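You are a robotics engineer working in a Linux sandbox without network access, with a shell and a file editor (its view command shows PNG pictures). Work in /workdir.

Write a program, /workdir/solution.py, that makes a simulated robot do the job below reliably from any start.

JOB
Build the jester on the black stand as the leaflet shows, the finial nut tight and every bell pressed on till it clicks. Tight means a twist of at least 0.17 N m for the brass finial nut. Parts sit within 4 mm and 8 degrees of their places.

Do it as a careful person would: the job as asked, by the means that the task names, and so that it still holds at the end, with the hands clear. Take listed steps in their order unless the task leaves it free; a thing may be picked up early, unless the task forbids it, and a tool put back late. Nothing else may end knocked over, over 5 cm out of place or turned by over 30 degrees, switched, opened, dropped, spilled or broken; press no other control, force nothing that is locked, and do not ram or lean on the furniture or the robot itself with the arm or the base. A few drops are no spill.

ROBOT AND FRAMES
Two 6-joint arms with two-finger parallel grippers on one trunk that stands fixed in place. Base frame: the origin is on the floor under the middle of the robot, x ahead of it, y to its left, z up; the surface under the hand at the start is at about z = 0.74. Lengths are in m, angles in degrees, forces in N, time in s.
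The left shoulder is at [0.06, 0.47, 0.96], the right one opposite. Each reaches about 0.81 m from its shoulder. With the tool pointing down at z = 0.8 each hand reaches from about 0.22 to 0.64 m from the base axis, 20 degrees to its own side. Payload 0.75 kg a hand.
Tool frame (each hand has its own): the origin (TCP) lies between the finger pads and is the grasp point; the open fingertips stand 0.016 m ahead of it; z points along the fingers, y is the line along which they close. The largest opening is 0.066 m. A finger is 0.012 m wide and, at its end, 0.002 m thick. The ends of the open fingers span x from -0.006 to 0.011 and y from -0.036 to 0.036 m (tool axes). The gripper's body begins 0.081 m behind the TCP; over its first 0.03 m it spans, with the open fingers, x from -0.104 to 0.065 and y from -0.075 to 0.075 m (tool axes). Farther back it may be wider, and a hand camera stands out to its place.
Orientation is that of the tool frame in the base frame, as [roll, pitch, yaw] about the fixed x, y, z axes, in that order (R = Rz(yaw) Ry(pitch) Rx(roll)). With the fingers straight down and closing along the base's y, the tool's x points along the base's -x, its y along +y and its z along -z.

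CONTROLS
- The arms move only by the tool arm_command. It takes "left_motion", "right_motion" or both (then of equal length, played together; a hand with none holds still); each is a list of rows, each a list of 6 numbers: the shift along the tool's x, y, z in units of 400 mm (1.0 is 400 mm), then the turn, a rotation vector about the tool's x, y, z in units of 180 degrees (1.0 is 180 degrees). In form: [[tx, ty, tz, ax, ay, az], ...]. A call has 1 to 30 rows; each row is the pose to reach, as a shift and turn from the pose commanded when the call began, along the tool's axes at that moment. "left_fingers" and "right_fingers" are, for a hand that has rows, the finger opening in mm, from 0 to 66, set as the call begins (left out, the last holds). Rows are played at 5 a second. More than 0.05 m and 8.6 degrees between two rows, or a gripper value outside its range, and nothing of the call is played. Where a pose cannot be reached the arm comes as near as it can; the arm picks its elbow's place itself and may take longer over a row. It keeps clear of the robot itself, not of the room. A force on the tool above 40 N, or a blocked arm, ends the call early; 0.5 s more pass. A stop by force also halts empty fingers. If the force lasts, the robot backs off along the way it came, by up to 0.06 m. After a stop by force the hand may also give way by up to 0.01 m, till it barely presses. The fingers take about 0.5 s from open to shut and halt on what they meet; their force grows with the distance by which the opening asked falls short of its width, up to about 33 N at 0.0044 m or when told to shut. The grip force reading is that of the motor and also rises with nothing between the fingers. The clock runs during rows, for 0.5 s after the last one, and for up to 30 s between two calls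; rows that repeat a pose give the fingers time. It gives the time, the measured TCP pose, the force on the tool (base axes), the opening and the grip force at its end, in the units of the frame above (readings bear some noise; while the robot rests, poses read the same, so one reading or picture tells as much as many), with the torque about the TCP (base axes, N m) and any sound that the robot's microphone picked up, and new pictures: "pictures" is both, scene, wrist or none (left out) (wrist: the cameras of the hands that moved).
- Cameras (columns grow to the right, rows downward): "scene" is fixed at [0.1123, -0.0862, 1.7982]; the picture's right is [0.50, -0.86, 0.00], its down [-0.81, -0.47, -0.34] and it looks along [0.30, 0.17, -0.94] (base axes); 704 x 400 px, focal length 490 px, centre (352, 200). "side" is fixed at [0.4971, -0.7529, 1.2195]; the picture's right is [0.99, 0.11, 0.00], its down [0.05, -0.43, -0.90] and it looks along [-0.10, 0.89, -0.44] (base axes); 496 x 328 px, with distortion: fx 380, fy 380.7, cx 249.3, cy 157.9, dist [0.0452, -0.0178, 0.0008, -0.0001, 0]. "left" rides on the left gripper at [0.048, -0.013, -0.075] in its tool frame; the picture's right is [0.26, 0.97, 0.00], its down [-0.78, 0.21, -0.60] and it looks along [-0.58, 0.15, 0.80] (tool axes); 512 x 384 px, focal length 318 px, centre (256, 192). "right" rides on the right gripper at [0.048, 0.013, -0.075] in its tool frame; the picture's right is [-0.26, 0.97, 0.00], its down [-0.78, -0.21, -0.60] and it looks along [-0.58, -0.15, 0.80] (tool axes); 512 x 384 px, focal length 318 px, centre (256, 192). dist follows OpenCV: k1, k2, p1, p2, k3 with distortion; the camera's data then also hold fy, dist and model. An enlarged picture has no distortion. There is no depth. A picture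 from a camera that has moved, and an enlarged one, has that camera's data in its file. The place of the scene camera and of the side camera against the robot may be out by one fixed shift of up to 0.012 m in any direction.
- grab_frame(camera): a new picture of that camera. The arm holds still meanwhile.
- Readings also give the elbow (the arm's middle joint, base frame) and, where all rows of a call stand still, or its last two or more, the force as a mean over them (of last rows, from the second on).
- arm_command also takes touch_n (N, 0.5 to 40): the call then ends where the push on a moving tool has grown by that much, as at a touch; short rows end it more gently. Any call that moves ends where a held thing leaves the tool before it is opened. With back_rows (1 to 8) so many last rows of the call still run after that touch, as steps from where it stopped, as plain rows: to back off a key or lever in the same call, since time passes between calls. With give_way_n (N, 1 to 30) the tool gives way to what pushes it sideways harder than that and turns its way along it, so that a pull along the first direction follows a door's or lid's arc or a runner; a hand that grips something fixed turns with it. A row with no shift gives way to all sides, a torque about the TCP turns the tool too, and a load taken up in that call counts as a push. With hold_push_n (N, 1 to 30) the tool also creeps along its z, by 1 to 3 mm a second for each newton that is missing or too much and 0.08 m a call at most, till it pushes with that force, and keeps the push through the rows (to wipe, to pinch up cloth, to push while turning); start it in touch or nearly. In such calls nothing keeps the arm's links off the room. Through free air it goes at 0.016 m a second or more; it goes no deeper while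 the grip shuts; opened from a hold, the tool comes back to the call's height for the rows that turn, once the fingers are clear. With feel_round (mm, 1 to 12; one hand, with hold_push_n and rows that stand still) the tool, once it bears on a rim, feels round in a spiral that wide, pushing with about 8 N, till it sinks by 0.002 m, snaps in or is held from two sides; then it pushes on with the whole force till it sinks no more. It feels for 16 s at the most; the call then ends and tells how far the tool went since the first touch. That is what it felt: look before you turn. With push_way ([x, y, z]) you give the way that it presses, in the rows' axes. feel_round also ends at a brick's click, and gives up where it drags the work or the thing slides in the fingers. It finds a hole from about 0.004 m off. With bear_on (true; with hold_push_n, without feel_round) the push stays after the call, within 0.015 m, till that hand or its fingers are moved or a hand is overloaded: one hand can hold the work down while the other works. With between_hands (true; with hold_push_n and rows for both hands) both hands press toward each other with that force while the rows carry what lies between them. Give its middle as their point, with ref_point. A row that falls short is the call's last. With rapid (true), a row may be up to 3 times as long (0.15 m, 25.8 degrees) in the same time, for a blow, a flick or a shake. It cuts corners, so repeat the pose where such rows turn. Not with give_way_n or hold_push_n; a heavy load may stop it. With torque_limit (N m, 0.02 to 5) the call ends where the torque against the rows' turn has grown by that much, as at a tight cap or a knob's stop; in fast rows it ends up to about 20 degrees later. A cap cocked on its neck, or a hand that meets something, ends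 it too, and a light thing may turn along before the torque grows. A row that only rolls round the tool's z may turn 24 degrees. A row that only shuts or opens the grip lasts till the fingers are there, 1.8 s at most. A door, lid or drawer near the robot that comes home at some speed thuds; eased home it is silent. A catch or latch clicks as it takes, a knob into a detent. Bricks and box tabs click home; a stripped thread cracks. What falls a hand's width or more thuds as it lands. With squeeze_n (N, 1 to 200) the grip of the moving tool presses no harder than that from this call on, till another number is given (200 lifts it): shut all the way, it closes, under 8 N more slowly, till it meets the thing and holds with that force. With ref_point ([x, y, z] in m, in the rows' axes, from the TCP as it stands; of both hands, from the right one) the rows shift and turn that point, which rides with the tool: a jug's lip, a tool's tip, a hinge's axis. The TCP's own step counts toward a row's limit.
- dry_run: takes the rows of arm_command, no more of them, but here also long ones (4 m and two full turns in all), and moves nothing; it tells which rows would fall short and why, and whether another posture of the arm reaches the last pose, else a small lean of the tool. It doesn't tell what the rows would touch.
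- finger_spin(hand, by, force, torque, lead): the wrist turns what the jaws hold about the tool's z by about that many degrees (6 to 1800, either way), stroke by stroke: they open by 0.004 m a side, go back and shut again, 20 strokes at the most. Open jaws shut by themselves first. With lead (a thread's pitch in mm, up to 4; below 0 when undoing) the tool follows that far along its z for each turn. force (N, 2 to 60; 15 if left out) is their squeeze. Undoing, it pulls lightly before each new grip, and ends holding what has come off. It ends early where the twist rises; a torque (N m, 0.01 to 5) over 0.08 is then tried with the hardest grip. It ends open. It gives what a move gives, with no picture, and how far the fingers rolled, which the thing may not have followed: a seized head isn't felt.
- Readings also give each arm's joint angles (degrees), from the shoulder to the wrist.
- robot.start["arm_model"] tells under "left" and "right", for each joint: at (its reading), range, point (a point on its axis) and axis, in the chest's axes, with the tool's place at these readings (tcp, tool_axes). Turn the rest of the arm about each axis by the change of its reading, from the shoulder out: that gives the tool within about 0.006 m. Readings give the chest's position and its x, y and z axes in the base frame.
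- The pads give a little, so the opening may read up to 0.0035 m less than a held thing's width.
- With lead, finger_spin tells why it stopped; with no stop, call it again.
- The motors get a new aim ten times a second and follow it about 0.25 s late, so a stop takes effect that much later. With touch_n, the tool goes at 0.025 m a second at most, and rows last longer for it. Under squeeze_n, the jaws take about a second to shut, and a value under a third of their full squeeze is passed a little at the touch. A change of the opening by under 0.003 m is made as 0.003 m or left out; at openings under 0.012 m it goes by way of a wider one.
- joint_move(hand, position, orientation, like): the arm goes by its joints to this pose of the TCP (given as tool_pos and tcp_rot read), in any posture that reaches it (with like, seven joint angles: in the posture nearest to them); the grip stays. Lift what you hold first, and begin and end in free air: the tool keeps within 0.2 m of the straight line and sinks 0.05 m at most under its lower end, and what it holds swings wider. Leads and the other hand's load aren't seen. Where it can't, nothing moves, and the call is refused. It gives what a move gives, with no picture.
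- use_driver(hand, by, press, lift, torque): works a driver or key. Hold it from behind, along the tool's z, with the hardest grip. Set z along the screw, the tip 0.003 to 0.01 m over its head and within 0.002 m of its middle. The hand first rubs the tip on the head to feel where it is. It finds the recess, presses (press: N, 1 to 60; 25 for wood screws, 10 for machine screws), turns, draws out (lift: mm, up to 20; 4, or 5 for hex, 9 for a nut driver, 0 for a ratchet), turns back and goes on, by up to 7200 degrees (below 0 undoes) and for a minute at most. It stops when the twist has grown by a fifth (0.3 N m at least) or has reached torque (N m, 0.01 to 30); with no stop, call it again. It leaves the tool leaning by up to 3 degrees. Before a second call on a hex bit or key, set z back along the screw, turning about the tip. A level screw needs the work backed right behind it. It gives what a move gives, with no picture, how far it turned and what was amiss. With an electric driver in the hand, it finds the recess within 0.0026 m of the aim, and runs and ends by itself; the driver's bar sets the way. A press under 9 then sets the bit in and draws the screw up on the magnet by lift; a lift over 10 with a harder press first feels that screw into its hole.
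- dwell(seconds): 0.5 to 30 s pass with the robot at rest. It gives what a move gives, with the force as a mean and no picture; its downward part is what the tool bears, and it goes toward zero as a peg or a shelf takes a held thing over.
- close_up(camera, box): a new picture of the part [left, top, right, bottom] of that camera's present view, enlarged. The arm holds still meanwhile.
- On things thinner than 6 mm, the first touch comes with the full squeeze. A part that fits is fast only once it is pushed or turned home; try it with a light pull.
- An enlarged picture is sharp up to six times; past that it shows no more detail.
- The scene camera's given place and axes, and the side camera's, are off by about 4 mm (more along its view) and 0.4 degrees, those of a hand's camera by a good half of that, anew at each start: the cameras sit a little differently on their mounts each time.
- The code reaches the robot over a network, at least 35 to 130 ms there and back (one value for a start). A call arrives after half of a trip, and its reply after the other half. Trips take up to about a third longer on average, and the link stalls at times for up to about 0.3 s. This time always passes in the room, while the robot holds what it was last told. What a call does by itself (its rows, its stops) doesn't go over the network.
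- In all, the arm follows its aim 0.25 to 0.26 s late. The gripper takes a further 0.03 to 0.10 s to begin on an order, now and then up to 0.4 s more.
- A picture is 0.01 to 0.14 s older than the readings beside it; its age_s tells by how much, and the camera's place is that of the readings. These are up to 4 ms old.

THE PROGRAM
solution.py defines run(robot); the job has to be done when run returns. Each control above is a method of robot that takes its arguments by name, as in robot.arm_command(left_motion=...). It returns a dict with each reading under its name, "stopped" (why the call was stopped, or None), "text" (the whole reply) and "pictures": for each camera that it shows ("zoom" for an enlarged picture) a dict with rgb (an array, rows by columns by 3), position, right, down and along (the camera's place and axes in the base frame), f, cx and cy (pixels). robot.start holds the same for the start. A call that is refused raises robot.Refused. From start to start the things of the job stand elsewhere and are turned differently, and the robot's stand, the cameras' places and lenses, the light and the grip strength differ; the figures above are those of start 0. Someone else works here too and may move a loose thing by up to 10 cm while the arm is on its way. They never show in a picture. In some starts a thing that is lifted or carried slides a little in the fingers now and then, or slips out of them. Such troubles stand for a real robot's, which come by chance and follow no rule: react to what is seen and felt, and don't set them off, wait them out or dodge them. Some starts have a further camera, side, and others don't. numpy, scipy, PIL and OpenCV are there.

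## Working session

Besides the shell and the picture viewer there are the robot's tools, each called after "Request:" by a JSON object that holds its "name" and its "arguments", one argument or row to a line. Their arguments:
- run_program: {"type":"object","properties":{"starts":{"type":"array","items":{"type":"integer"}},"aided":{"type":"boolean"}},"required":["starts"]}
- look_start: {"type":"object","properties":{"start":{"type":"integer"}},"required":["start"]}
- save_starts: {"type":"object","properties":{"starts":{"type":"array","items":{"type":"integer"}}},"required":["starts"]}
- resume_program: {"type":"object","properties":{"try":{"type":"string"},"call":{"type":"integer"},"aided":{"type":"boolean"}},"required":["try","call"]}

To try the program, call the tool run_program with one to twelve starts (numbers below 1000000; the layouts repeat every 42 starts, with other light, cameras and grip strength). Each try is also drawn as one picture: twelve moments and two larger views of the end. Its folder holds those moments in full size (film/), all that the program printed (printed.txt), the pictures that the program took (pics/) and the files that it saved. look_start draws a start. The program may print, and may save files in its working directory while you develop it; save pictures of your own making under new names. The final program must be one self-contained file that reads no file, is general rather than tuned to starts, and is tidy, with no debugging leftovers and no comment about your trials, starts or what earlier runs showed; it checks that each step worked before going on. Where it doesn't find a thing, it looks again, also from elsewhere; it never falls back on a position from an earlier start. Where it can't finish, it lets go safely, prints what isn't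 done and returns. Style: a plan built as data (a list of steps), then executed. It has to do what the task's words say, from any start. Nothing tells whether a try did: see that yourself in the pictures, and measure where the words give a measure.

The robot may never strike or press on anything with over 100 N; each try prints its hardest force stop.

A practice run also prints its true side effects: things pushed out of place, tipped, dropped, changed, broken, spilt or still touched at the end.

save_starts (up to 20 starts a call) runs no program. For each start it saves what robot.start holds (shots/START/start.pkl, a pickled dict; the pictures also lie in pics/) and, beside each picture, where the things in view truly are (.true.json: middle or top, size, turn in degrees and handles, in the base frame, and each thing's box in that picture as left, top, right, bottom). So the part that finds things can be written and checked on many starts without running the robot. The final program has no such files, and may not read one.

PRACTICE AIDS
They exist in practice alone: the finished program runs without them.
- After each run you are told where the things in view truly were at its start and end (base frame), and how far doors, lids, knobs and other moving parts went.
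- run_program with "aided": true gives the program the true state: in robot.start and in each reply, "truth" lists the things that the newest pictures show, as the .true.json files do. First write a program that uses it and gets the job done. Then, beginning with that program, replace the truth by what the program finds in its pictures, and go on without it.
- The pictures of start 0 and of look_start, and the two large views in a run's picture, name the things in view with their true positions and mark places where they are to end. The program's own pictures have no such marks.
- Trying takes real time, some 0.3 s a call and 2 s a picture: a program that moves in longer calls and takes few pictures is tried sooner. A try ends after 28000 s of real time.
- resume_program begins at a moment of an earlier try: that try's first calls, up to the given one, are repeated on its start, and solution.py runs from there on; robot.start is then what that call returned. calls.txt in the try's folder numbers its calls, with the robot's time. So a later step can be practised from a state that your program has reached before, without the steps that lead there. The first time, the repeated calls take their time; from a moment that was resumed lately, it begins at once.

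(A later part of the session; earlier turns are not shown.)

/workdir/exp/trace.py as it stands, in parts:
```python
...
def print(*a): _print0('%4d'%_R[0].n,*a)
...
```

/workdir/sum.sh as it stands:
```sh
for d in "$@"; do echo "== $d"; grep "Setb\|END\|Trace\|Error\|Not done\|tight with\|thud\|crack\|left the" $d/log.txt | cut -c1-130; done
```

Request:
{"name": "run_program", "arguments": {
  "starts": [85,87,88,91,92,94,95,96,98,99,101,102],
  "aided": true
}}

```text
start 85: the program ran to its end; ended at 1641 s after 870 calls; force stops 2, the hardest at 40 N; side effects: js silver0 on the floor; picture: runs/042_start85/film.png
truly, at the start (base frame, m): black jester stand middle [0.499, -0.028, 0.827], turned -167.0 degrees; purple ruff middle [0.548, 0.216, 0.757], turned 84.0 degrees; yellow frill middle [0.437, 0.401, 0.754], turned 81.0 degrees; masked jester head middle [0.323, 0.238, 0.777], turned 26.0 degrees; harlequin crown middle [0.38, 0.125, 0.76], turned -70.0 degrees; red horn middle [0.502, -0.1, 0.766], turned 149.0 degrees; green horn middle [0.631, -0.18, 0.761], turned 168.0 degrees; red horn middle [0.632, -0.136, 0.754], turned 102.0 degrees; green horn middle [0.663, -0.386, 0.747], turned 32.0 degrees; brass finial nut middle [0.312, 0.16, 0.762], turned -29.0 degrees; silver bell middle [0.335, 0.025, 0.76], turned 13.0 degrees; gold bell middle [0.399, -0.138, 0.759], turned -133.0 degrees; silver bell middle [0.326, -0.335, 0.76], turned -171.0 degrees; gold bell middle [0.321, -0.226, 0.759], turned -180.0 degrees; silver bell middle [0.446, -0.235, 0.76], turned -3.0 degrees; gold bell middle [0.468, -0.434, 0.748], turned -83.0 degrees
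truly, at the end (base frame, m): black jester stand middle [0.39, 0.037, 0.827], turned -97.0 degrees; purple ruff middle [0.39, 0.037, 0.795], turned 174.0 degrees; yellow frill middle [0.437, 0.401, 0.754], turned 81.0 degrees; masked jester head middle [0.323, 0.238, 0.777], turned 26.0 degrees; harlequin crown middle [0.376, 0.112, 0.772], turned -175.0 degrees; red horn middle [0.355, -0.068, 0.756], turned -143.0 degrees; green horn middle [0.631, -0.18, 0.761], turned 167.0 degrees; red horn middle [0.632, -0.136, 0.754], turned 104.0 degrees; green horn middle [0.663, -0.386, 0.747], turned 32.0 degrees; brass finial nut middle [0.312, 0.16, 0.762], turned -29.0 degrees; silver bell middle [-0.172, -0.298, 0.009], turned 88.0 degrees; gold bell middle [0.399, -0.138, 0.759], turned -133.0 degrees; silver bell middle [0.354, 0.081, 0.802], turned -91.0 degrees; gold bell middle [0.321, -0.226, 0.759], turned -180.0 degrees; silver bell middle [0.333, -0.025, 0.76], turned -16.0 degrees; gold bell middle [0.468, -0.434, 0.748], turned -83.0 degrees

start 87: the program ran to its end; ended at 1679 s after 869 calls; force stops 1, the hardest at 50 N; side effects: js stand is still touched; picture: runs/042_start87/film.png
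truly, at the start (base frame, m): black jester stand middle [0.419, 0.081, 0.827], turned -22.0 degrees; purple ruff middle [0.537, 0.295, 0.757], turned -126.0 degrees; yellow frill middle [0.35, 0.488, 0.755], turned -148.0 degrees; masked jester head middle [0.328, 0.31, 0.777], turned -19.0 degrees; harlequin crown middle [0.322, 0.225, 0.76], turned 176.0 degrees; red horn middle [0.513, -0.301, 0.752], turned -119.0 degrees; green horn middle [0.59, -0.295, 0.752], turned -52.0 degrees; red horn middle [0.586, -0.026, 0.756], turned -145.0 degrees; green horn middle [0.589, -0.097, 0.756], turned 23.0 degrees; brass finial nut middle [0.426, 0.295, 0.762], turned 96.0 degrees; silver bell middle [0.378, -0.035, 0.76], turned -79.0 degrees; gold bell middle [0.438, -0.259, 0.759], turned 37.0 degrees; silver bell middle [0.424, -0.034, 0.76], turned -8.0 degrees; gold bell middle [0.34, -0.336, 0.748], turned 0.0 degrees; silver bell middle [0.324, -0.088, 0.76], turned 106.0 degrees; gold bell middle [0.297, 0.039, 0.759], turned -172.0 degrees
truly, at the end (base frame, m): black jester stand middle [0.198, 0.004, 0.8], turned 95.0 degrees; purple ruff middle [0.214, 0.004, 0.772], turned 7.0 degrees; yellow frill middle [0.35, 0.488, 0.755], turned -148.0 degrees; masked jester head middle [0.329, 0.31, 0.777], turned -19.0 degrees; harlequin crown middle [0.322, 0.225, 0.76], turned 176.0 degrees; red horn middle [0.513, -0.301, 0.752], turned -119.0 degrees; green horn middle [0.591, -0.296, 0.751], turned -50.0 degrees; red horn middle [0.586, -0.025, 0.756], turned -145.0 degrees; green horn middle [0.59, -0.096, 0.756], turned 25.0 degrees; brass finial nut middle [0.426, 0.295, 0.762], turned 96.0 degrees; silver bell middle [0.249, -0.032, 0.8], turned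 -2.0 degrees; gold bell middle [0.438, -0.259, 0.759], turned 37.0 degrees; silver bell middle [0.335, -0.056, 0.76], turned -135.0 degrees; gold bell middle [0.34, -0.336, 0.748], turned 0.0 degrees; silver bell middle [0.172, 0.04, 0.756], turned -154.0 degrees; gold bell middle [0.181, 0.042, 0.056], turned -163.0 degrees

start 88: the program ran to its end; ended at 4827 s after 2566 calls; force stops 0; side effects: js gold2 is still touched; picture: runs/042_start88/film.png
truly, at the start (base frame, m): black jester stand middle [0.41, -0.09, 0.827], turned 170.0 degrees; purple ruff middle [0.562, 0.233, 0.757], turned -180.0 degrees; yellow frill middle [0.427, 0.271, 0.755], turned -80.0 degrees; masked jester head middle [0.32, 0.192, 0.777], turned 75.0 degrees; harlequin crown middle [0.336, 0.073, 0.76], turned -150.0 degrees; red horn middle [0.585, -0.313, 0.756], turned 154.0 degrees; green horn middle [0.522, -0.343, 0.796], turned 0.0 degrees; red horn middle [0.568, -0.037, 0.756], turned 143.0 degrees; green horn middle [0.58, -0.364, 0.756], turned -12.0 degrees; brass finial nut middle [0.481, 0.127, 0.762], turned -133.0 degrees; silver bell middle [0.324, -0.458, 0.76], turned -81.0 degrees; gold bell middle [0.438, -0.458, 0.759], turned -74.0 degrees; silver bell middle [0.422, -0.286, 0.76], turned -145.0 degrees; gold bell middle [0.283, -0.26, 0.759], turned 27.0 degrees; silver bell middle [0.299, -0.117, 0.76], turned -126.0 degrees; gold bell middle [0.356, -0.345, 0.759], turned -6.0 degrees
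truly, at the end (base frame, m): black jester stand middle [0.408, -0.094, 0.827], turned 163.0 degrees; purple ruff middle [0.409, -0.094, 0.795], turned 162.0 degrees; yellow frill middle [0.409, -0.094, 0.809], turned -19.0 degrees; masked jester head middle [0.408, -0.094, 0.844], turned -112.0 degrees; harlequin crown middle [0.408, -0.094, 0.883], turned 162.0 degrees; red horn middle [0.421, -0.055, 0.917], turned 72.0 degrees; green horn middle [0.447, -0.107, 0.917], turned -18.0 degrees; red horn middle [0.402, -0.281, 0.767], turned 71.0 degrees; green horn middle [0.385, -0.13, 0.875], turned 27.0 degrees; brass finial nut middle [0.408, -0.094, 0.907], turned -118.0 degrees; silver bell middle [0.383, -0.043, 0.802], turned -105.0 degrees; gold bell middle [0.395, -0.231, 0.758], turned 5.0 degrees; silver bell middle [0.435, -0.145, 0.802], turned -109.0 degrees; gold bell middle [0.469, -0.114, 0.963], turned 24.0 degrees; silver bell middle [0.358, -0.12, 0.802], turned -155.0 degrees; gold bell middle [0.372, -0.135, 0.924], turned -90.0 degrees

start 91: the program ran to its end; ended at 4227 s after 2380 calls; force stops 2, the hardest at 40 N; side effects: none; picture: runs/042_start91/film.png
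truly, at the start (base frame, m): black jester stand middle [0.456, 0.098, 0.827], turned -46.0 degrees; purple ruff middle [0.505, 0.313, 0.757], turned -46.0 degrees; yellow frill middle [0.426, 0.488, 0.755], turned -81.0 degrees; masked jester head middle [0.359, 0.325, 0.777], turned -46.0 degrees; harlequin crown middle [0.367, 0.235, 0.76], turned -71.0 degrees; red horn middle [0.522, -0.068, 0.796], turned -1.0 degrees; green horn middle [0.576, -0.039, 0.756], turned -52.0 degrees; red horn middle [0.592, 0.029, 0.753], turned 68.0 degrees; green horn middle [0.573, -0.162, 0.756], turned -48.0 degrees; brass finial nut middle [0.332, 0.491, 0.762], turned 100.0 degrees; silver bell middle [0.496, -0.357, 0.749], turned 91.0 degrees; gold bell middle [0.416, -0.217, 0.759], turned -69.0 degrees; silver bell middle [0.308, -0.072, 0.76], turned 3.0 degrees; gold bell middle [0.337, -0.023, 0.759], turned -89.0 degrees; silver bell middle [0.298, -0.153, 0.76], turned 83.0 degrees; gold bell middle [0.313, 0.063, 0.759], turned 103.0 degrees
truly, at the end (base frame, m): black jester stand middle [0.446, 0.103, 0.827], turned -56.0 degrees; purple ruff middle [0.447, 0.103, 0.795], turned -146.0 degrees; yellow frill middle [0.446, 0.103, 0.809], turned -57.0 degrees; masked jester head middle [0.446, 0.104, 0.844], turned -57.0 degrees; harlequin crown middle [0.446, 0.104, 0.883], turned -58.0 degrees; red horn middle [0.425, 0.139, 0.917], turned 122.0 degrees; green horn middle [0.412, 0.082, 0.916], turned -148.0 degrees; red horn middle [0.468, 0.069, 0.917], turned -58.0 degrees; green horn middle [0.481, 0.126, 0.917], turned 32.0 degrees; brass finial nut middle [0.446, 0.103, 0.907], turned 28.0 degrees; silver bell middle [0.457, 0.159, 0.802],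 turned 51.0 degrees; gold bell middle [0.5, 0.138, 0.963], turned -24.0 degrees; silver bell middle [0.391, 0.114, 0.802], turned 34.0 degrees; gold bell middle [0.414, 0.159, 0.963], turned -58.0 degrees; silver bell middle [0.502, 0.093, 0.802], turned 40.0 degrees; gold bell middle [0.393, 0.07, 0.963], turned 172.0 degrees

start 92: the program ran to its end; ended at 1423 s after 777 calls; force stops 5, the hardest at 40 N; side effects: none; picture: runs/042_start92/film.png
truly, at the start (base frame, m): black jester stand middle [0.458, -0.025, 0.827], turned -71.0 degrees; purple ruff middle [0.58, 0.301, 0.757], turned 91.0 degrees; yellow frill middle [0.441, 0.396, 0.755], turned -170.0 degrees; masked jester head middle [0.339, 0.278, 0.777], turned 136.0 degrees; harlequin crown middle [0.38, 0.151, 0.76], turned -73.0 degrees; red horn middle [0.574, -0.15, 0.756], turned 166.0 degrees; green horn middle [0.515, -0.357, 0.771], turned 121.0 degrees; red horn middle [0.579, -0.258, 0.756], turned 171.0 degrees; green horn middle [0.61, -0.068, 0.753], turned 137.0 degrees; brass finial nut middle [0.312, 0.365, 0.762], turned -148.0 degrees; silver bell middle [0.329, 0.08, 0.76], turned -78.0 degrees; gold bell middle [0.424, -0.185, 0.759], turned -175.0 degrees; silver bell middle [0.377, -0.38, 0.76], turned 30.0 degrees; gold bell middle [0.282, -0.202, 0.759], turned -30.0 degrees; silver bell middle [0.406, -0.31, 0.76], turned 69.0 degrees; gold bell middle [0.386, -0.152, 0.759], turned 108.0 degrees
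truly, at the end (base frame, m): black jester stand middle [0.455, -0.047, 0.827], turned -152.0 degrees; purple ruff middle [0.455, -0.046, 0.795], turned 29.0 degrees; yellow frill middle [0.441, 0.396, 0.755], turned -170.0 degrees; masked jester head middle [0.339, 0.278, 0.777], turned 137.0 degrees; harlequin crown middle [0.38, 0.151, 0.76], turned -73.0 degrees; red horn middle [0.677, -0.282, 0.747], turned -41.0 degrees; green horn middle [0.484, -0.403, 0.764], turned 149.0 degrees; red horn middle [0.577, -0.263, 0.756], turned 172.0 degrees; green horn middle [0.611, -0.068, 0.753], turned 137.0 degrees; brass finial nut middle [0.312, 0.365, 0.762], turned -147.0 degrees; silver bell middle [0.329, 0.08, 0.76], turned -78.0 degrees; gold bell middle [0.424, -0.185, 0.759], turned -175.0 degrees; silver bell middle [0.51, -0.062, 0.802], turned -159.0 degrees; gold bell middle [0.282, -0.202, 0.759], turned -30.0 degrees; silver bell middle [0.439, -0.101, 0.802], turned -26.0 degrees; gold bell middle [0.386, -0.152, 0.759], turned 109.0 degrees

start 94: the program ran to its end; ended at 1850 s after 1047 calls; force stops 0; side effects: none; picture: runs/042_start94/film.png
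truly, at the start (base frame, m): black jester stand middle [0.417, 0.116, 0.827], turned -86.0 degrees; purple ruff middle [0.578, 0.433, 0.757], turned 95.0 degrees; yellow frill middle [0.441, 0.466, 0.755], turned -81.0 degrees; masked jester head middle [0.32, 0.403, 0.777], turned 89.0 degrees; harlequin crown middle [0.439, 0.345, 0.76], turned -174.0 degrees; red horn middle [0.563, 0.008, 0.756], turned -156.0 degrees; green horn middle [0.637, -0.154, 0.748], turned 64.0 degrees; red horn middle [0.599, -0.111, 0.756], turned -22.0 degrees; green horn middle [0.573, -0.302, 0.748], turned 28.0 degrees; brass finial nut middle [0.32, 0.302, 0.762], turned 81.0 degrees; silver bell middle [0.298, 0.079, 0.76], turned 163.0 degrees; gold bell middle [0.35, -0.008, 0.759], turned 24.0 degrees; silver bell middle [0.32, -0.081, 0.76], turned 90.0 degrees; gold bell middle [0.298, -0.26, 0.759], turned -147.0 degrees; silver bell middle [0.421, -0.084, 0.76], turned -14.0 degrees; gold bell middle [0.31, -0.201, 0.759], turned 56.0 degrees
truly, at the end (base frame, m): black jester stand middle [0.475, 0.209, 0.827], turned -85.0 degrees; purple ruff middle [0.474, 0.209, 0.795], turned 96.0 degrees; yellow frill middle [0.441, 0.465, 0.755], turned -81.0 degrees; masked jester head middle [0.32, 0.402, 0.777], turned 89.0 degrees; harlequin crown middle [0.438, 0.344, 0.76], turned -174.0 degrees; red horn middle [0.562, 0.008, 0.756], turned -156.0 degrees; green horn middle [0.637, -0.154, 0.748], turned 64.0 degrees; red horn middle [0.599, -0.112, 0.756], turned -22.0 degrees; green horn middle [0.573, -0.302, 0.748], turned 28.0 degrees; brass finial nut middle [0.32, 0.301, 0.762], turned 81.0 degrees; silver bell middle [0.511, 0.253, 0.802], turned -126.0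 degrees; gold bell middle [0.35, -0.008, 0.759], turned 24.0 degrees; silver bell middle [0.438, 0.165, 0.802], turned 139.0 degrees; gold bell middle [0.298, -0.26, 0.759], turned -147.0 degrees; silver bell middle [0.421, -0.084, 0.76], turned -14.0 degrees; gold bell middle [0.31, -0.202, 0.759], turned 56.0 degrees

start 95: the program ran to its end; ended at 3576 s after 2128 calls; force stops 2, the hardest at 42 N; side effects: none; picture: runs/042_start95/film.png
truly, at the start (base frame, m): black jester stand middle [0.465, 0.087, 0.827], turned -47.0 degrees; purple ruff middle [0.529, 0.266, 0.757], turned -101.0 degrees; yellow frill middle [0.398, 0.469, 0.755], turned 9.0 degrees; masked jester head middle [0.318, 0.335, 0.777], turned 39.0 degrees; harlequin crown middle [0.379, 0.224, 0.76], turned -72.0 degrees; red horn middle [0.63, -0.099, 0.754], turned -85.0 degrees; green horn middle [0.631, -0.142, 0.748], turned 84.0 degrees; red horn middle [0.528, -0.137, 0.796], turned -2.0 degrees; green horn middle [0.605, -0.289, 0.751], turned 25.0 degrees; brass finial nut middle [0.304, 0.422, 0.762], turned 19.0 degrees; silver bell middle [0.295, 0.137, 0.76], turned 36.0 degrees; gold bell middle [0.301, -0.264, 0.759], turned 40.0 degrees; silver bell middle [0.299, -0.097, 0.76], turned 99.0 degrees; gold bell middle [0.311, -0.21, 0.759], turned -127.0 degrees; silver bell middle [0.301, -0.147, 0.76], turned -162.0 degrees; gold bell middle [0.329, -0.028, 0.759], turned 143.0 degrees
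truly, at the end (base frame, m): black jester stand middle [0.453, 0.089, 0.827], turned -58.0 degrees; purple ruff middle [0.453, 0.088, 0.795], turned -149.0 degrees; yellow frill middle [0.453, 0.089, 0.809], turned -149.0 degrees; masked jester head middle [0.453, 0.089, 0.844], turned 30.0 degrees; harlequin crown middle [0.453, 0.089, 0.883], turned -61.0 degrees; red horn middle [0.417, 0.069, 0.916], turned -151.0 degrees; green horn middle [0.433, 0.124, 0.916], turned 119.0 degrees; red horn middle [0.488, 0.109, 0.916], turned 29.0 degrees; green horn middle [0.473, 0.053, 0.916], turned -61.0 degrees; brass finial nut middle [0.453, 0.089, 0.907], turned -107.0 degrees; silver bell middle [0.398, 0.102, 0.802], turned 32.0 degrees; gold bell middle [0.484, 0.033, 0.963], turned 135.0 degrees; silver bell middle [0.466, 0.144, 0.802], turned 75.0 degrees; gold bell middle [0.508, 0.12, 0.963], turned -74.0 degrees; silver bell middle [0.439, 0.033, 0.802], turned -104.0 degrees; gold bell middle [0.422, 0.144, 0.963], turned 151.0 degrees

start 96: the program ran to its end; ended at 1745 s after 1008 calls; force stops 0; side effects: none; picture: runs/042_start96/film.png
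truly, at the start (base frame, m): black jester stand middle [0.46, 0.092, 0.827], turned -47.0 degrees; purple ruff middle [0.524, 0.279, 0.757], turned 170.0 degrees; yellow frill middle [0.433, 0.505, 0.754], turned 117.0 degrees; masked jester head middle [0.366, 0.319, 0.777], turned -47.0 degrees; harlequin crown middle [0.374, 0.229, 0.76], turned -72.0 degrees; red horn middle [0.589, -0.149, 0.756], turned 167.0 degrees; green horn middle [0.612, -0.308, 0.747], turned -39.0 degrees; red horn middle [0.583, -0.036, 0.756], turned 153.0 degrees; green horn middle [0.542, -0.266, 0.772], turned 77.0 degrees; brass finial nut middle [0.328, 0.494, 0.762], turned -170.0 degrees; silver bell middle [0.294, 0.092, 0.76], turned 38.0 degrees; gold bell middle [0.296, -0.095, 0.759], turned 168.0 degrees; silver bell middle [0.427, -0.171, 0.76], turned 62.0 degrees; gold bell middle [0.412, -0.075, 0.759], turned -89.0 degrees; silver bell middle [0.332, -0.018, 0.76], turned 56.0 degrees; gold bell middle [0.294, -0.213, 0.759], turned -47.0 degrees
truly, at the end (base frame, m): black jester stand middle [0.461, 0.048, 0.827], turned -30.0 degrees; purple ruff middle [0.461, 0.049, 0.795], turned -118.0 degrees; yellow frill middle [0.433, 0.505, 0.754], turned 117.0 degrees; masked jester head middle [0.366, 0.32, 0.777], turned -47.0 degrees; harlequin crown middle [0.374, 0.229, 0.76], turned -72.0 degrees; red horn middle [0.589, -0.149, 0.755], turned 170.0 degrees; green horn middle [0.613, -0.309, 0.747], turned -39.0 degrees; red horn middle [0.583, -0.036, 0.756], turned 153.0 degrees; green horn middle [0.542, -0.266, 0.772], turned 77.0 degrees; brass finial nut middle [0.328, 0.495, 0.762], turned -170.0 degrees; silver bell middle [0.478, -0.006, 0.802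], turned 67.0 degrees; gold bell middle [0.296, -0.095, 0.759], turned 168.0 degrees; silver bell middle [0.427, -0.17, 0.76], turned 62.0 degrees; gold bell middle [0.412, -0.075, 0.759], turned -89.0 degrees; silver bell middle [0.332, -0.018, 0.76], turned 56.0 degrees; gold bell middle [0.294, -0.213, 0.759], turned -47.0 degrees

start 98: the program ran to its end; ended at 4284 s after 2333 calls; force stops 0; side effects: none; picture: runs/042_start98/film.png
truly, at the start (base frame, m): black jester stand middle [0.461, 0.044, 0.827], turned 23.0 degrees; purple ruff middle [0.52, 0.243, 0.757], turned 116.0 degrees; yellow frill middle [0.422, 0.47, 0.755], turned -45.0 degrees; masked jester head middle [0.37, 0.267, 0.777], turned -152.0 degrees; harlequin crown middle [0.308, 0.103, 0.76], turned -67.0 degrees; red horn middle [0.592, -0.123, 0.756], turned 8.0 degrees; green horn middle [0.546, -0.323, 0.756], turned -97.0 degrees; red horn middle [0.602, -0.26, 0.751], turned 25.0 degrees; green horn middle [0.546, -0.224, 0.777], turned -163.0 degrees; brass finial nut middle [0.355, 0.379, 0.762], turned 3.0 degrees; silver bell middle [0.318, -0.197, 0.76], turned 142.0 degrees; gold bell middle [0.39, -0.285, 0.759], turned -47.0 degrees; silver bell middle [0.325, -0.301, 0.76], turned -56.0 degrees; gold bell middle [0.359, -0.207, 0.759], turned 39.0 degrees; silver bell middle [0.348, -0.245, 0.76], turned -148.0 degrees; gold bell middle [0.311, -0.039, 0.759], turned 35.0 degrees
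truly, at the end (base frame, m): black jester stand middle [0.466, 0.025, 0.827], turned 41.0 degrees; purple ruff middle [0.466, 0.025, 0.795], turned 41.0 degrees; yellow frill middle [0.466, 0.025, 0.809], turned -140.0 degrees; masked jester head middle [0.466, 0.024, 0.844], turned 129.0 degrees; harlequin crown middle [0.466, 0.024, 0.883], turned -51.0 degrees; red horn middle [0.44, 0.056, 0.917], turned 129.0 degrees; green horn middle [0.498, 0.05, 0.917], turned 39.0 degrees; red horn middle [0.492, -0.007, 0.917], turned -51.0 degrees; green horn middle [0.295, -0.027, 0.755], turned 4.0 degrees; brass finial nut middle [0.466, 0.025, 0.907], turned -111.0 degrees; silver bell middle [0.471, 0.081, 0.802], turned -142.0 degrees; gold bell middle [0.508, -0.024, 0.963], turned 128.0 degrees; silver bell middle [0.523, 0.02, 0.802], turned 86.0 degrees; gold bell middle [0.515, 0.064, 0.963], turned 174.0 degrees; silver bell middle [0.462, -0.032, 0.802], turned -67.0 degrees; gold bell middle [0.321, -0.072, 0.758], turned -174.0 degrees

start 99: the program ran to its end; ended at 4552 s after 2335 calls; force stops 0; side effects: none; picture: runs/042_start99/film.png
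truly, at the start (base frame, m): black jester stand middle [0.456, 0.084, 0.827], turned -45.0 degrees; purple ruff middle [0.555, 0.282, 0.757], turned 90.0 degrees; yellow frill middle [0.381, 0.475, 0.755], turned -107.0 degrees; masked jester head middle [0.43, 0.337, 0.777], turned 125.0 degrees; harlequin crown middle [0.366, 0.219, 0.76], turned -70.0 degrees; red horn middle [0.651, -0.133, 0.747], turned 9.0 degrees; green horn middle [0.565, -0.311, 0.752], turned 97.0 degrees; red horn middle [0.574, -0.075, 0.756], turned 165.0 degrees; green horn middle [0.546, -0.299, 0.772], turned 12.0 degrees; brass finial nut middle [0.295, 0.202, 0.762], turned 58.0 degrees; silver bell middle [0.307, 0.085, 0.76], turned -17.0 degrees; gold bell middle [0.291, -0.11, 0.759], turned -138.0 degrees; silver bell middle [0.407, -0.058, 0.76], turned 127.0 degrees; gold bell middle [0.294, 0.015, 0.759], turned 89.0 degrees; silver bell middle [0.352, -0.059, 0.76], turned 171.0 degrees; gold bell middle [0.438, -0.303, 0.759], turned -63.0 degrees
truly, at the end (base frame, m): black jester stand middle [0.438, 0.096, 0.837], turned -48.0 degrees; purple ruff middle [0.44, 0.096, 0.805], turned 42.0 degrees; yellow frill middle [0.439, 0.096, 0.819], turned 131.0 degrees; masked jester head middle [0.437, 0.096, 0.853], turned 130.0 degrees; harlequin crown middle [0.435, 0.096, 0.892], turned -51.0 degrees; red horn middle [0.407, 0.127, 0.925], turned 129.0 degrees; green horn middle [0.402, 0.07, 0.924], turned -141.0 degrees; red horn middle [0.459, 0.064, 0.927], turned -51.0 degrees; green horn middle [0.465, 0.122, 0.928], turned 39.0 degrees; brass finial nut middle [0.434, 0.096, 0.917], turned 47.0 degrees; silver bell middle [0.436, 0.039, 0.811], turned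 -33.0 degrees; gold bell middle [0.312, -0.077, 0.761], turned -104.0 degrees; silver bell middle [0.383, 0.099, 0.808], turned 177.0 degrees; gold bell middle [0.47, 0.046, 0.974], turned -52.0 degrees; silver bell middle [0.443, 0.153, 0.812], turned 174.0 degrees; gold bell middle [0.437, -0.294, 0.768], turned -62.0 degrees

start 101: the program ran to its end; ended at 4588 s after 2512 calls; force stops 2, the hardest at 40 N; side effects: none; picture: runs/042_start101/film.png
truly, at the start (base frame, m): black jester stand middle [0.513, 0.042, 0.827], turned -45.0 degrees; purple ruff middle [0.559, 0.257, 0.757], turned -45.0 degrees; yellow frill middle [0.48, 0.376, 0.755], turned -80.0 degrees; masked jester head middle [0.357, 0.269, 0.777], turned -57.0 degrees; harlequin crown middle [0.372, 0.386, 0.76], turned -150.0 degrees; red horn middle [0.59, -0.083, 0.756], turned -133.0 degrees; green horn middle [0.562, -0.381, 0.748], turned -161.0 degrees; red horn middle [0.666, -0.233, 0.753], turned 138.0 degrees; green horn middle [0.619, -0.273, 0.771], turned -167.0 degrees; brass finial nut middle [0.439, 0.274, 0.762], turned -155.0 degrees; silver bell middle [0.347, -0.063, 0.76], turned 145.0 degrees; gold bell middle [0.341, -0.01, 0.759], turned 65.0 degrees; silver bell middle [0.479, -0.418, 0.749], turned 16.0 degrees; gold bell middle [0.414, -0.095, 0.759], turned -49.0 degrees; silver bell middle [0.429, -0.236, 0.76], turned -94.0 degrees; gold bell middle [0.368, -0.124, 0.759], turned -65.0 degrees
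truly, at the end (base frame, m): black jester stand middle [0.487, 0.049, 0.827], turned -64.0 degrees; purple ruff middle [0.488, 0.049, 0.795], turned -154.0 degrees; yellow frill middle [0.488, 0.049, 0.809], turned -65.0 degrees; masked jester head middle [0.488, 0.049, 0.844], turned -156.0 degrees; harlequin crown middle [0.488, 0.049, 0.883], turned -66.0 degrees; red horn middle [0.369, -0.026, 0.757], turned -145.0 degrees; green horn middle [0.505, 0.012, 0.917], turned -66.0 degrees; red horn middle [0.525, 0.066, 0.917], turned 24.0 degrees; green horn middle [0.471, 0.086, 0.917], turned 114.0 degrees; brass finial nut middle [0.487, 0.049, 0.907], turned -117.0 degrees; silver bell middle [0.434, 0.068, 0.802], turned 145.0 degrees; gold bell middle [0.341, -0.01, 0.759], turned 65.0 degrees; silver bell middle [0.469, -0.005, 0.802], turned 49.0 degrees; gold bell middle [0.378, -0.077, 0.758], turned -141.0 degrees; silver bell middle [0.506, 0.103, 0.802], turned -80.0 degrees; gold bell middle [0.545, 0.075, 0.963], turned -53.0 degrees

start 102: the program ran to its end; ended at 1326 s after 694 calls; force stops 0; side effects: none; picture: runs/042_start102/film.png
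truly, at the start (base frame, m): black jester stand middle [0.446, -0.002, 0.827], turned 49.0 degrees; purple ruff middle [0.509, 0.229, 0.757], turned -46.0 degrees; yellow frill middle [0.486, 0.403, 0.755], turned 15.0 degrees; masked jester head middle [0.362, 0.241, 0.777], turned -46.0 degrees; harlequin crown middle [0.371, 0.151, 0.76], turned -71.0 degrees; red horn middle [0.613, 0.013, 0.751], turned -1.0 degrees; green horn middle [0.585, -0.345, 0.756], turned -58.0 degrees; red horn middle [0.513, -0.386, 0.756], turned -142.0 degrees; green horn middle [0.579, -0.228, 0.756], turned -39.0 degrees; brass finial nut middle [0.307, 0.355, 0.762], turned -125.0 degrees; silver bell middle [0.354, -0.216, 0.76], turned -30.0 degrees; gold bell middle [0.301, -0.041, 0.759], turned -165.0 degrees; silver bell middle [0.356, -0.304, 0.76], turned -20.0 degrees; gold bell middle [0.411, -0.2, 0.759], turned -68.0 degrees; silver bell middle [0.319, -0.083, 0.76], turned -145.0 degrees; gold bell middle [0.285, -0.369, 0.759], turned -25.0 degrees
truly, at the end (base frame, m): black jester stand middle [0.444, -0.001, 0.827], turned 49.0 degrees; purple ruff middle [0.444, -0.001, 0.795], turned -129.0 degrees; yellow frill middle [0.486, 0.403, 0.755], turned 15.0 degrees; masked jester head middle [0.362, 0.241, 0.777], turned -46.0 degrees; harlequin crown middle [0.371, 0.151, 0.76], turned -71.0 degrees; red horn middle [0.613, 0.013, 0.751], turned -1.0 degrees; green horn middle [0.585, -0.345, 0.756], turned -58.0 degrees; red horn middle [0.513, -0.386, 0.756], turned -142.0 degrees; green horn middle [0.584, -0.228, 0.756], turned -42.0 degrees; brass finial nut middle [0.307, 0.356, 0.762], turned -125.0 degrees; silver bell middle [0.501, 0.005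, 0.802], turned -76.0 degrees; gold bell middle [0.301, -0.041, 0.759], turned -165.0 degrees; silver bell middle [0.438, 0.055, 0.802], turned -129.0 degrees; gold bell middle [0.411, -0.2, 0.759], turned -68.0 degrees; silver bell middle [0.319, -0.083, 0.76], turned -145.0 degrees; gold bell middle [0.285, -0.369, 0.759], turned -25.0 degrees
```

```bash
cd /workdir; sh sum.sh runs/042* | cut -c1-110
```

```text
== runs/042_start101
1196 The nut is tight with 0.25 N m
1703 Setback: the right arm was stopped: stopped in row 3 (right hand): the force on the tool passed its limit
1841 Setback: the fingers do not get round the gold bell
2006 Setback: the left arm was stopped: stopped in row 3 (left hand): the force on the tool passed its limit a
2007    >> 2007 stopped in row 2 (left hand): the held thing left the tool; the commanded pose is now the meas
2007 Setback: the left arm was stopped: stopped in row 2 (left hand): the held thing left the tool; the comman
2073 Setback: the red horn has moved
2140 Setback: the red horn is not where it was
2194 Setback: the red horn is not where it was
2242 Setback: the red horn is not where it was
2290 Setback: the red horn is not where it was
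2354 Setback: the red horn is not where it was
2402 Setback: the red horn is not where it was
2464 Setback: the red horn is not where it was
2512 Setback: the red horn is not where it was
2512 END real 4360 cpu 452
== runs/042_start102
 318    >> 318 stopped in row 3 (left hand): the held thing left the tool; the commanded pose is now the measu
 318 Setback: the left arm was stopped: stopped in row 3 (left hand): the held thing left the tool; the comman
 405 Setback: the silver bell has moved
 436 Setback: the silver bell has moved
 482 Setback: the fingers do not get round the silver bell
 523 Setback: the ruff is not where it was
 582 Setback: the ruff is not where it was
 597 Setback: neither hand can get hold of the silver bell
 619 Setback: the ruff is not where it was
 633 Setback: neither hand can get hold of the silver bell
 658 Setback: the fingers do not get round the silver bell
 675 Setback: neither hand can get hold of the silver bell
 688 Setback: neither hand can get hold of the silver bell
 694 Not done: press the silver bells on the ruff
 694 Not done: put the frill on the post
 694 Not done: put the head on the post
 694 Not done: put the crown on the post
 694 Not done: set the nut on the thread
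 694 Not done: screw the nut tight
 694 Not done: stand the horns in the crown
 694 Not done: press the gold bells on the horns
 694 END real 1150 cpu 174
== runs/042_start85
 289    >> 289 stopped in row 2 (left hand): the held thing left the tool; the commanded pose is now the measu
 289 Setback: the left arm was stopped: stopped in row 2 (left hand): the held thing left the tool; the comman
 401 Setback: the left arm was stopped: stopped in row 2 (left hand): the force on the tool passed its limit a
 402    >> 402 stopped in row 4 (left hand): the held thing left the tool; the commanded pose is now the measu
 402 Setback: the left arm was stopped: stopped in row 4 (left hand): the held thing left the tool; the comman
 518 Setback: the ruff has moved
 527 Setback: the left arm was stopped: stopped in row 4 (left hand): the arm was blocked; the commanded pose 
 533 Setback: the left arm was stopped: stopped in row 3 (left hand): the force on the tool passed its limit a
 539    >> 539 heard: thud, thud, thud
 539    >> 539 stopped in row 30 (left hand): the held thing left the tool; the commanded pose is now the meas
 539 Setback: the left arm was stopped: stopped in row 30 (left hand): the held thing left the tool; the comma
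 624 Setback: the ruff is not where it was
 694 Setback: the ruff is not where it was
 722 Setback: the silver bell is not where it was
 793 Setback: the silver bell is not where it was
 864 Setback: the silver bell is not where it was
 870 Not done: press the silver bells on the ruff
 870 Not done: put the frill on the post
 870 Not done: put the head on the post
 870 Not done: put the crown on the post
 870 Not done: set the nut on the thread
 870 Not done: screw the nut tight
 870 Not done: stand the horns in the crown
 870 Not done: press the gold bells on the horns
 870 END real 1593 cpu 198
== runs/042_start87
 367    >> 367 stopped in row 2 (left hand): the held thing left the tool; the commanded pose is now the measu
 367 Setback: the left arm was stopped: stopped in row 2 (left hand): the held thing left the tool; the comman
 368    >> 368 stopped in row 1 (left hand): the held thing left the tool; the commanded pose is now the measu
 368 Setback: the left arm was stopped: stopped in row 1 (left hand): the held thing left the tool; the comman
 495 Setback: the silver bell cannot be seated as it is held
 505    >> 505 stopped in row 4 (left hand): the held thing left the tool; the commanded pose is now the measu
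 505 Setback: the left arm was stopped: stopped in row 4 (left hand): the held thing left the tool; the comman
 563    >> 563 heard: thud
 624 Setback: the ruff is not where it was
 638 Setback: the silver bell is not where it was
 692 Setback: the silver bell is not where it was
 746 Setback: the left arm was stopped: stopped in row 20 (left hand): the force on the tool passed its limit 
 786 Setback: the ruff is not where it was
 806 Setback: the silver bell is not where it was
 834 Setback: the ruff is not where it was
 862 Setback: the ruff is not where it was
 869 Not done: press the silver bells on the ruff
 869 Not done: put the frill on the post
 869 Not done: put the head on the post
 869 Not done: put the crown on the post
 869 Not done: set the nut on the thread
 869 Not done: screw the nut tight
 869 Not done: stand the horns in the crown
 869 Not done: press the gold bells on the horns
 869 END real 1743 cpu 174
== runs/042_start88
1107 The nut is tight with 0.26 N m
1637    >> 1637 stopped in row 3 (right hand): the held thing left the tool; the commanded pose is now the mea
1637 Setback: the right arm was stopped: stopped in row 3 (right hand): the held thing left the tool; the comm
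1782    >> 1782 stopped in row 2 (right hand): the held thing left the tool; the commanded pose is now the mea
1782 Setback: the right arm was stopped: stopped in row 2 (right hand): the held thing left the tool; the comm
1839 Setback: the green horn has moved
1849    >> 1849 stopped in row 16 (right hand): the held thing left the tool; the commanded pose is now the me
1849 Setback: the right arm was stopped: stopped in row 16 (right hand): the held thing left the tool; the com
1943 Setback: the green horn is not where it was
1994 Setback: the green horn is not where it was
2043 Setback: the green horn is not where it was
2129 Setback: the green horn is not where it was
2287 Setback: the red horn has moved
2349 Setback: the red horn is not where it was
2399 Setback: the red horn is not where it was
2483 Setback: the red horn is not where it was
2558    >> 2558 heard: thud
2566 Setback: the gold bell cannot be seated as it is held
2566 END real 4651 cpu 508
== runs/042_start91
 436 Setback: the left arm was stopped: stopped in row 3 (left hand): the force on the tool passed its limit a
 437    >> 437 stopped in row 4 (left hand): the held thing left the tool; the commanded pose is now the measu
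 437 Setback: the left arm was stopped: stopped in row 4 (left hand): the held thing left the tool; the comman
1226 The nut is tight with 0.26 N m
1328 Setback: the red horn cannot be seated as it is held
1728 Setback: the red horn is not where it was
2102 Setback: the gold bell has moved
2198 Setback: the left arm was stopped: stopped in row 3 (left hand): the force on the tool passed its limit a
2380 END real 4291 cpu 338
== runs/042_start92
 342    >> 342 stopped in row 3 (right hand): the held thing left the tool; the commanded pose is now the meas
 342 Setback: the right arm was stopped: stopped in row 3 (right hand): the held thing left the tool; the comm
 472 Setback: the right arm was stopped: stopped in row 3 (right hand): the force on the tool passed its limit
 524 Setback: the ruff is not where it was
 562 Setback: the right arm was stopped: stopped in row 7 (right hand): the force on the tool passed its limit
 568 Setback: the right arm was stopped: stopped in row 3 (right hand): the force on the tool passed its limit
 574 Setback: the right arm was stopped: stopped in row 3 (right hand): the force on the tool passed its limit
 580 Setback: the right arm was stopped: stopped in row 10 (right hand): the force on the tool passed its limi
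 672 Setback: the right arm has no free way
 678 Setback: the right arm was stopped: stopped in row 6 (right hand): the arm was blocked; the commanded pos
 684 Setback: the right arm was stopped: stopped in row 8 (right hand): the arm was blocked; the commanded pos
 690    >> 690 stopped in row 9 (right hand): the held thing left the tool; the commanded pose is now the meas
 690 Setback: the right arm was stopped: stopped in row 9 (right hand): the held thing left the tool; the comm
 771 Setback: the ruff is not where it was
 777 Not done: press the silver bells on the ruff
 777 Not done: put the frill on the post
 777 Not done: put the head on the post
 777 Not done: put the crown on the post
 777 Not done: set the nut on the thread
 777 Not done: screw the nut tight
 777 Not done: stand the horns in the crown
 777 Not done: press the gold bells on the horns
 777 END real 1356 cpu 128
== runs/042_start94
 292 Setback: thumb failed
 511    >> 511 stopped in row 2 (left hand): the held thing left the tool; the commanded pose is now the measu
 511 Setback: the left arm was stopped: stopped in row 2 (left hand): the held thing left the tool; the comman
 647 Setback: thumb failed
 799 Setback: the ruff has moved
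 807    >> 807 stopped in row 12 (left hand): the held thing left the tool; the commanded pose is now the meas
 807 Setback: the left arm was stopped: stopped in row 12 (left hand): the held thing left the tool; the comma
 837 Setback: the ruff is not where it was
 865 Setback: the ruff is not where it was
 893 Setback: the ruff is not where it was
 921 Setback: the ruff is not where it was
 950 Setback: the ruff is not where it was
 981 Setback: the ruff is not where it was
1011 Setback: the ruff is not where it was
1041 Setback: the ruff is not where it was
1047 Not done: press the silver bells on the ruff
1047 Not done: put the frill on the post
1047 Not done: put the head on the post
1047 Not done: put the crown on the post
1047 Not done: set the nut on the thread
1047 Not done: screw the nut tight
1047 Not done: stand the horns in the crown
1047 Not done: press the gold bells on the horns
1047 END real 1792 cpu 171
== runs/042_start95
 306 Setback: the silver bell is not where it was
1130 The nut is tight with 0.25 N m
1626 Setback: thumb failed
1946 Setback: the left arm was stopped: stopped in row 2 (left hand): the force on the tool passed its limit a
2056 Setback: the left arm was stopped: stopped in row 3 (left hand): the force on the tool passed its limit a
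2128 END real 3643 cpu 278
== runs/042_start96
  82 Setback: the ruff has moved
  95 Setback: the ruff is not where it was
 402    >> 402 stopped in row 3 (left hand): the held thing left the tool; the commanded pose is now the measu
 402 Setback: the left arm was stopped: stopped in row 3 (left hand): the held thing left the tool; the comman
 583    >> 583 stopped in row 3 (right hand): the held thing left the tool; the commanded pose is now the meas
 583 Setback: the right arm was stopped: stopped in row 3 (right hand): the held thing left the tool; the comm
 776    >> 776 stopped in row 9 (right hand): the held thing left the tool; the commanded pose is now the meas
 776 Setback: the right arm was stopped: stopped in row 9 (right hand): the held thing left the tool; the comm
 811 Setback: the ruff is not where it was
 839 Setback: the ruff is not where it was
 867 Setback: the ruff is not where it was
 895 Setback: the ruff is not where it was
 923 Setback: the ruff is not where it was
 951 Setback: the ruff is not where it was
 979 Setback: the ruff is not where it was
1008 Setback: the ruff is not where it was
1008 END real 1767 cpu 155
== runs/042_start98
 551 Setback: INJ dropped at tilt 70
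1101 The nut is tight with 0.23 N m
1329 Setback: the green horn is not where it was
1371 Setback: INJ dropped at tilt 70
1630 Setback: the gold bell is not where it was
1729 Setback: the gold bell has moved
1760 Setback: the red horn is not where it was
1964    >> 1964 stopped in row 2 (left hand): the held thing left the tool; the commanded pose is now the meas
1964 Setback: the left arm was stopped: stopped in row 2 (left hand): the held thing left the tool; the comman
2028 Setback: the green horn has moved
2134 Setback: the green horn is not where it was
2184 Setback: the green horn is not where it was
2233 Setback: the green horn is not where it was
2286 Setback: the green horn is not where it was
2333 Setback: the green horn is not where it was
2333 END real 4077 cpu 419
== runs/042_start99
1006 The nut is tight with 0.27 N m
1593    >> 1593 heard: thud
1600 Setback: thumb failed
1617 Setback: the gold bell is not where it was
1735 Setback: the red horn is not where it was
1779 Setback: the red horn is not where it was
1819 Setback: the red horn is not where it was
1860 Setback: the red horn is not where it was
1900 Setback: the red horn is not where it was
1941 Setback: the red horn is not where it was
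1981 Setback: the red horn is not where it was
2002 Setback: the red horn is not where it was
2140 Setback: the gold bell does not click
2307 Setback: the gold bell is not where it was
2335 Setback: the gold bell is not where it was
2335 END real 4213 cpu 408
```

```bash
cd /workdir && cat > q19.py <<'EOF'
import glob,re
for d in sorted(glob.glob('runs/042*')):
    L=open(d+'/log.txt').read().split('\n'); out=[]; cur=None
    for l in L:
        if 'FIT' in l and 'bell' in l: out.append([l.split()[0]+' '+l.split()[2][0]])
        elif 'THUMB' in l: out[-1].append('T'+l.split()[-1]); out[-1].append('')
        elif ' X held' in l:
            if not out[-1][-1].startswith('h'): out[-1].append('')
            out[-1][-1]='h%s/%s%s'%(l.split()[3],l.split()[4],'!'*('CLICK' in l))
        elif ' X thumb' in l: out[-1][-1]='t%s/%s%s'%(l.split()[3],l.split()[4],'!'*('CLICK' in l))
        elif 'snap' in l and out: out[-1].append('snap')
        elif 'Setback' in l and out: out[-1].append('SB')
    print(d[5:],' | '.join(' '.join(o) for o in out))
EOF
python3 q19.py
```

```text
042_start101 134 s T#27 t16/0 t19/0! | 236 s h13/0.5 T#56  t7/0! | 336 s snap | 427 s h11/0.5 snap h13/0.5! | 1609 g T#271 t22/0.5 SB | 1709 g h7/-0.1 snap h7/0.2! | 1768 g SB | 1847 g h7/0.8 snap h9/0.8! | 1904 g T#333 t28/0.25 snap SB SB | 2013 g SB | 2089 g SB | 2144 g SB | 2198 g SB | 2246 g SB | 2294 g SB | 2358 g SB | 2406 g SB | 2468 g SB
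042_start102 129 s h9/0.5 snap h11/0.5! | 192 s T#53 t31/0.25 snap SB | 324 s h13/0.5 SB | 409 s SB | 440 s SB | 488 s SB | 527 s SB | 586 s SB | 601 s SB | 623 s SB | 637 s SB | 664 s SB | 679 s SB
042_start85 170 s T#35 t7/0.25 t10/0.25! SB | 295 s h9/0.5 T#58 t28/0.25 SB SB | 408 s SB SB SB SB | 543 s SB | 628 s SB | 698 s SB | 726 s SB | 797 s SB
042_start87 123 s T#37 t7/0.5 t10/0.5! | 218 s h11/0.5 snap h13/0.5! | 286 s T#71 t10/0 t13/0! SB SB | 374 s SB SB | 511 s SB | 628 s SB | 642 s SB | 696 s SB | 750 s SB | 790 s SB | 810 s SB | 838 s SB
042_start88 133 s snap h7/0.5! | 194 s T#40 t7/0 t10/0! | 291 s h9/0.5 snap h9/0.5! | 369 s T#81 t10/0.25 t13/0.25! | 1502 g h7/0.5 snap h7/0.8! | 1558 g T#282 t13/0.5 SB | 1643 g h7/0.2 snap h9/0.2! | 1705 g T#314 t7/0 t10/0! SB | 1788 g SB SB | 1853 g SB | 1947 g SB | 1998 g SB | 2047 g SB | 2133 g snap | 2192 g SB | 2302 g SB | 2353 g SB | 2403 g SB | 2487 g SB
042_start91 122 s T#27 t16/0.25 t19/0.25! | 229 s h7/0.5 snap h7/0.5! | 285 s T#73 t28/0.5 SB SB | 443 s snap | 507 s T#111 t7/0 t10/0! SB SB | 1841 g h7/0.5 snap h7/0.8! | 1897 g T#338 t10/0.25 t13/0.25! | 2020 g h13/0.5 SB | 2106 g T#379 t22/0.5 SB | 2206 g snap | 2265 g T#416 t22/0 t25/0!
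042_start92 134 s h13/0.5 T#35 t7/0.25 t10/0.25! | 246 s T#54 t13/0.5 t16/0.5! SB | 348 s h13/0.5 T#82 t25/0.5 SB | 478 s SB | 528 s SB SB SB SB | 584 s SB SB SB SB | 694 s SB
042_start94 130 s h7/0.5 snap h7/0.5! | 189 s T#40 t31/0 SB | 298 s h13/0.5 T#73 t10/0 t13/0! | 403 s T#103 t13/0.25 t16/0.25! SB | 517 s h13/0.5 T#130 t31/0.25 SB | 653 s SB SB | 811 s SB | 841 s SB | 869 s SB | 897 s SB | 925 s SB | 954 s SB | 985 s SB | 1015 s SB
042_start95 124 s T#27 t10/0 t13/0! | 219 s snap | 280 s SB | 310 s T#60 t7/0.25 t10/0.25! | 412 s snap | 1535 g T#257 t13/0.5 SB | 1632 g h7/0.2 snap h7/0.5! | 1692 g T#289 t16/0 t19/0! | 1791 g h9/-0.1 snap h9/0.8! | 1855 g T#324 t25/0.25 SB | 1952 g h11/0.5 T#352 t22/0.25 SB | 2062 g snap
042_start96 207 s h13/0.5 snap h13/0.5! | 297 s T#57 t22/0.25 t25/0.25! SB | 408 s h7/0.5 T#109 t13/0.25 SB | 589 s SB | 782 s SB | 815 s SB | 843 s SB | 871 s SB | 899 s SB | 927 s SB | 955 s SB | 983 s SB
042_start98 126 s h13/0.5 T#35 t13/0.25 t16/0.25! | 239 s snap | 298 s snap | 356 s T#83 t7/0 t10/0! SB SB SB | 1620 g SB | 1634 g h11/-0.1 SB | 1733 g SB | 1764 g snap | 1823 g h7/0.2 snap h7/0.5! | 1882 g T#327 t13/0.5 t16/0.5! SB | 1970 g h7/0.8 SB | 2045 g SB | 2138 g SB | 2188 g SB | 2237 g SB | 2290 g SB
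042_start99 127 s T#27 t13/0.5 t16/0.5! | 220 s h7/0.5 snap h7/0.5! | 278 s snap | 338 s h7/0.5 snap h7/0.5! | 1504 g T#258 t19/0.25 SB | 1606 g SB | 1621 g SB | 1739 g SB | 1783 g SB | 1823 g SB | 1864 g SB | 1904 g SB | 1945 g SB | 1985 g SB | 2006 g SB | 2155 g snap | 2278 g SB | 2311 g SB
```

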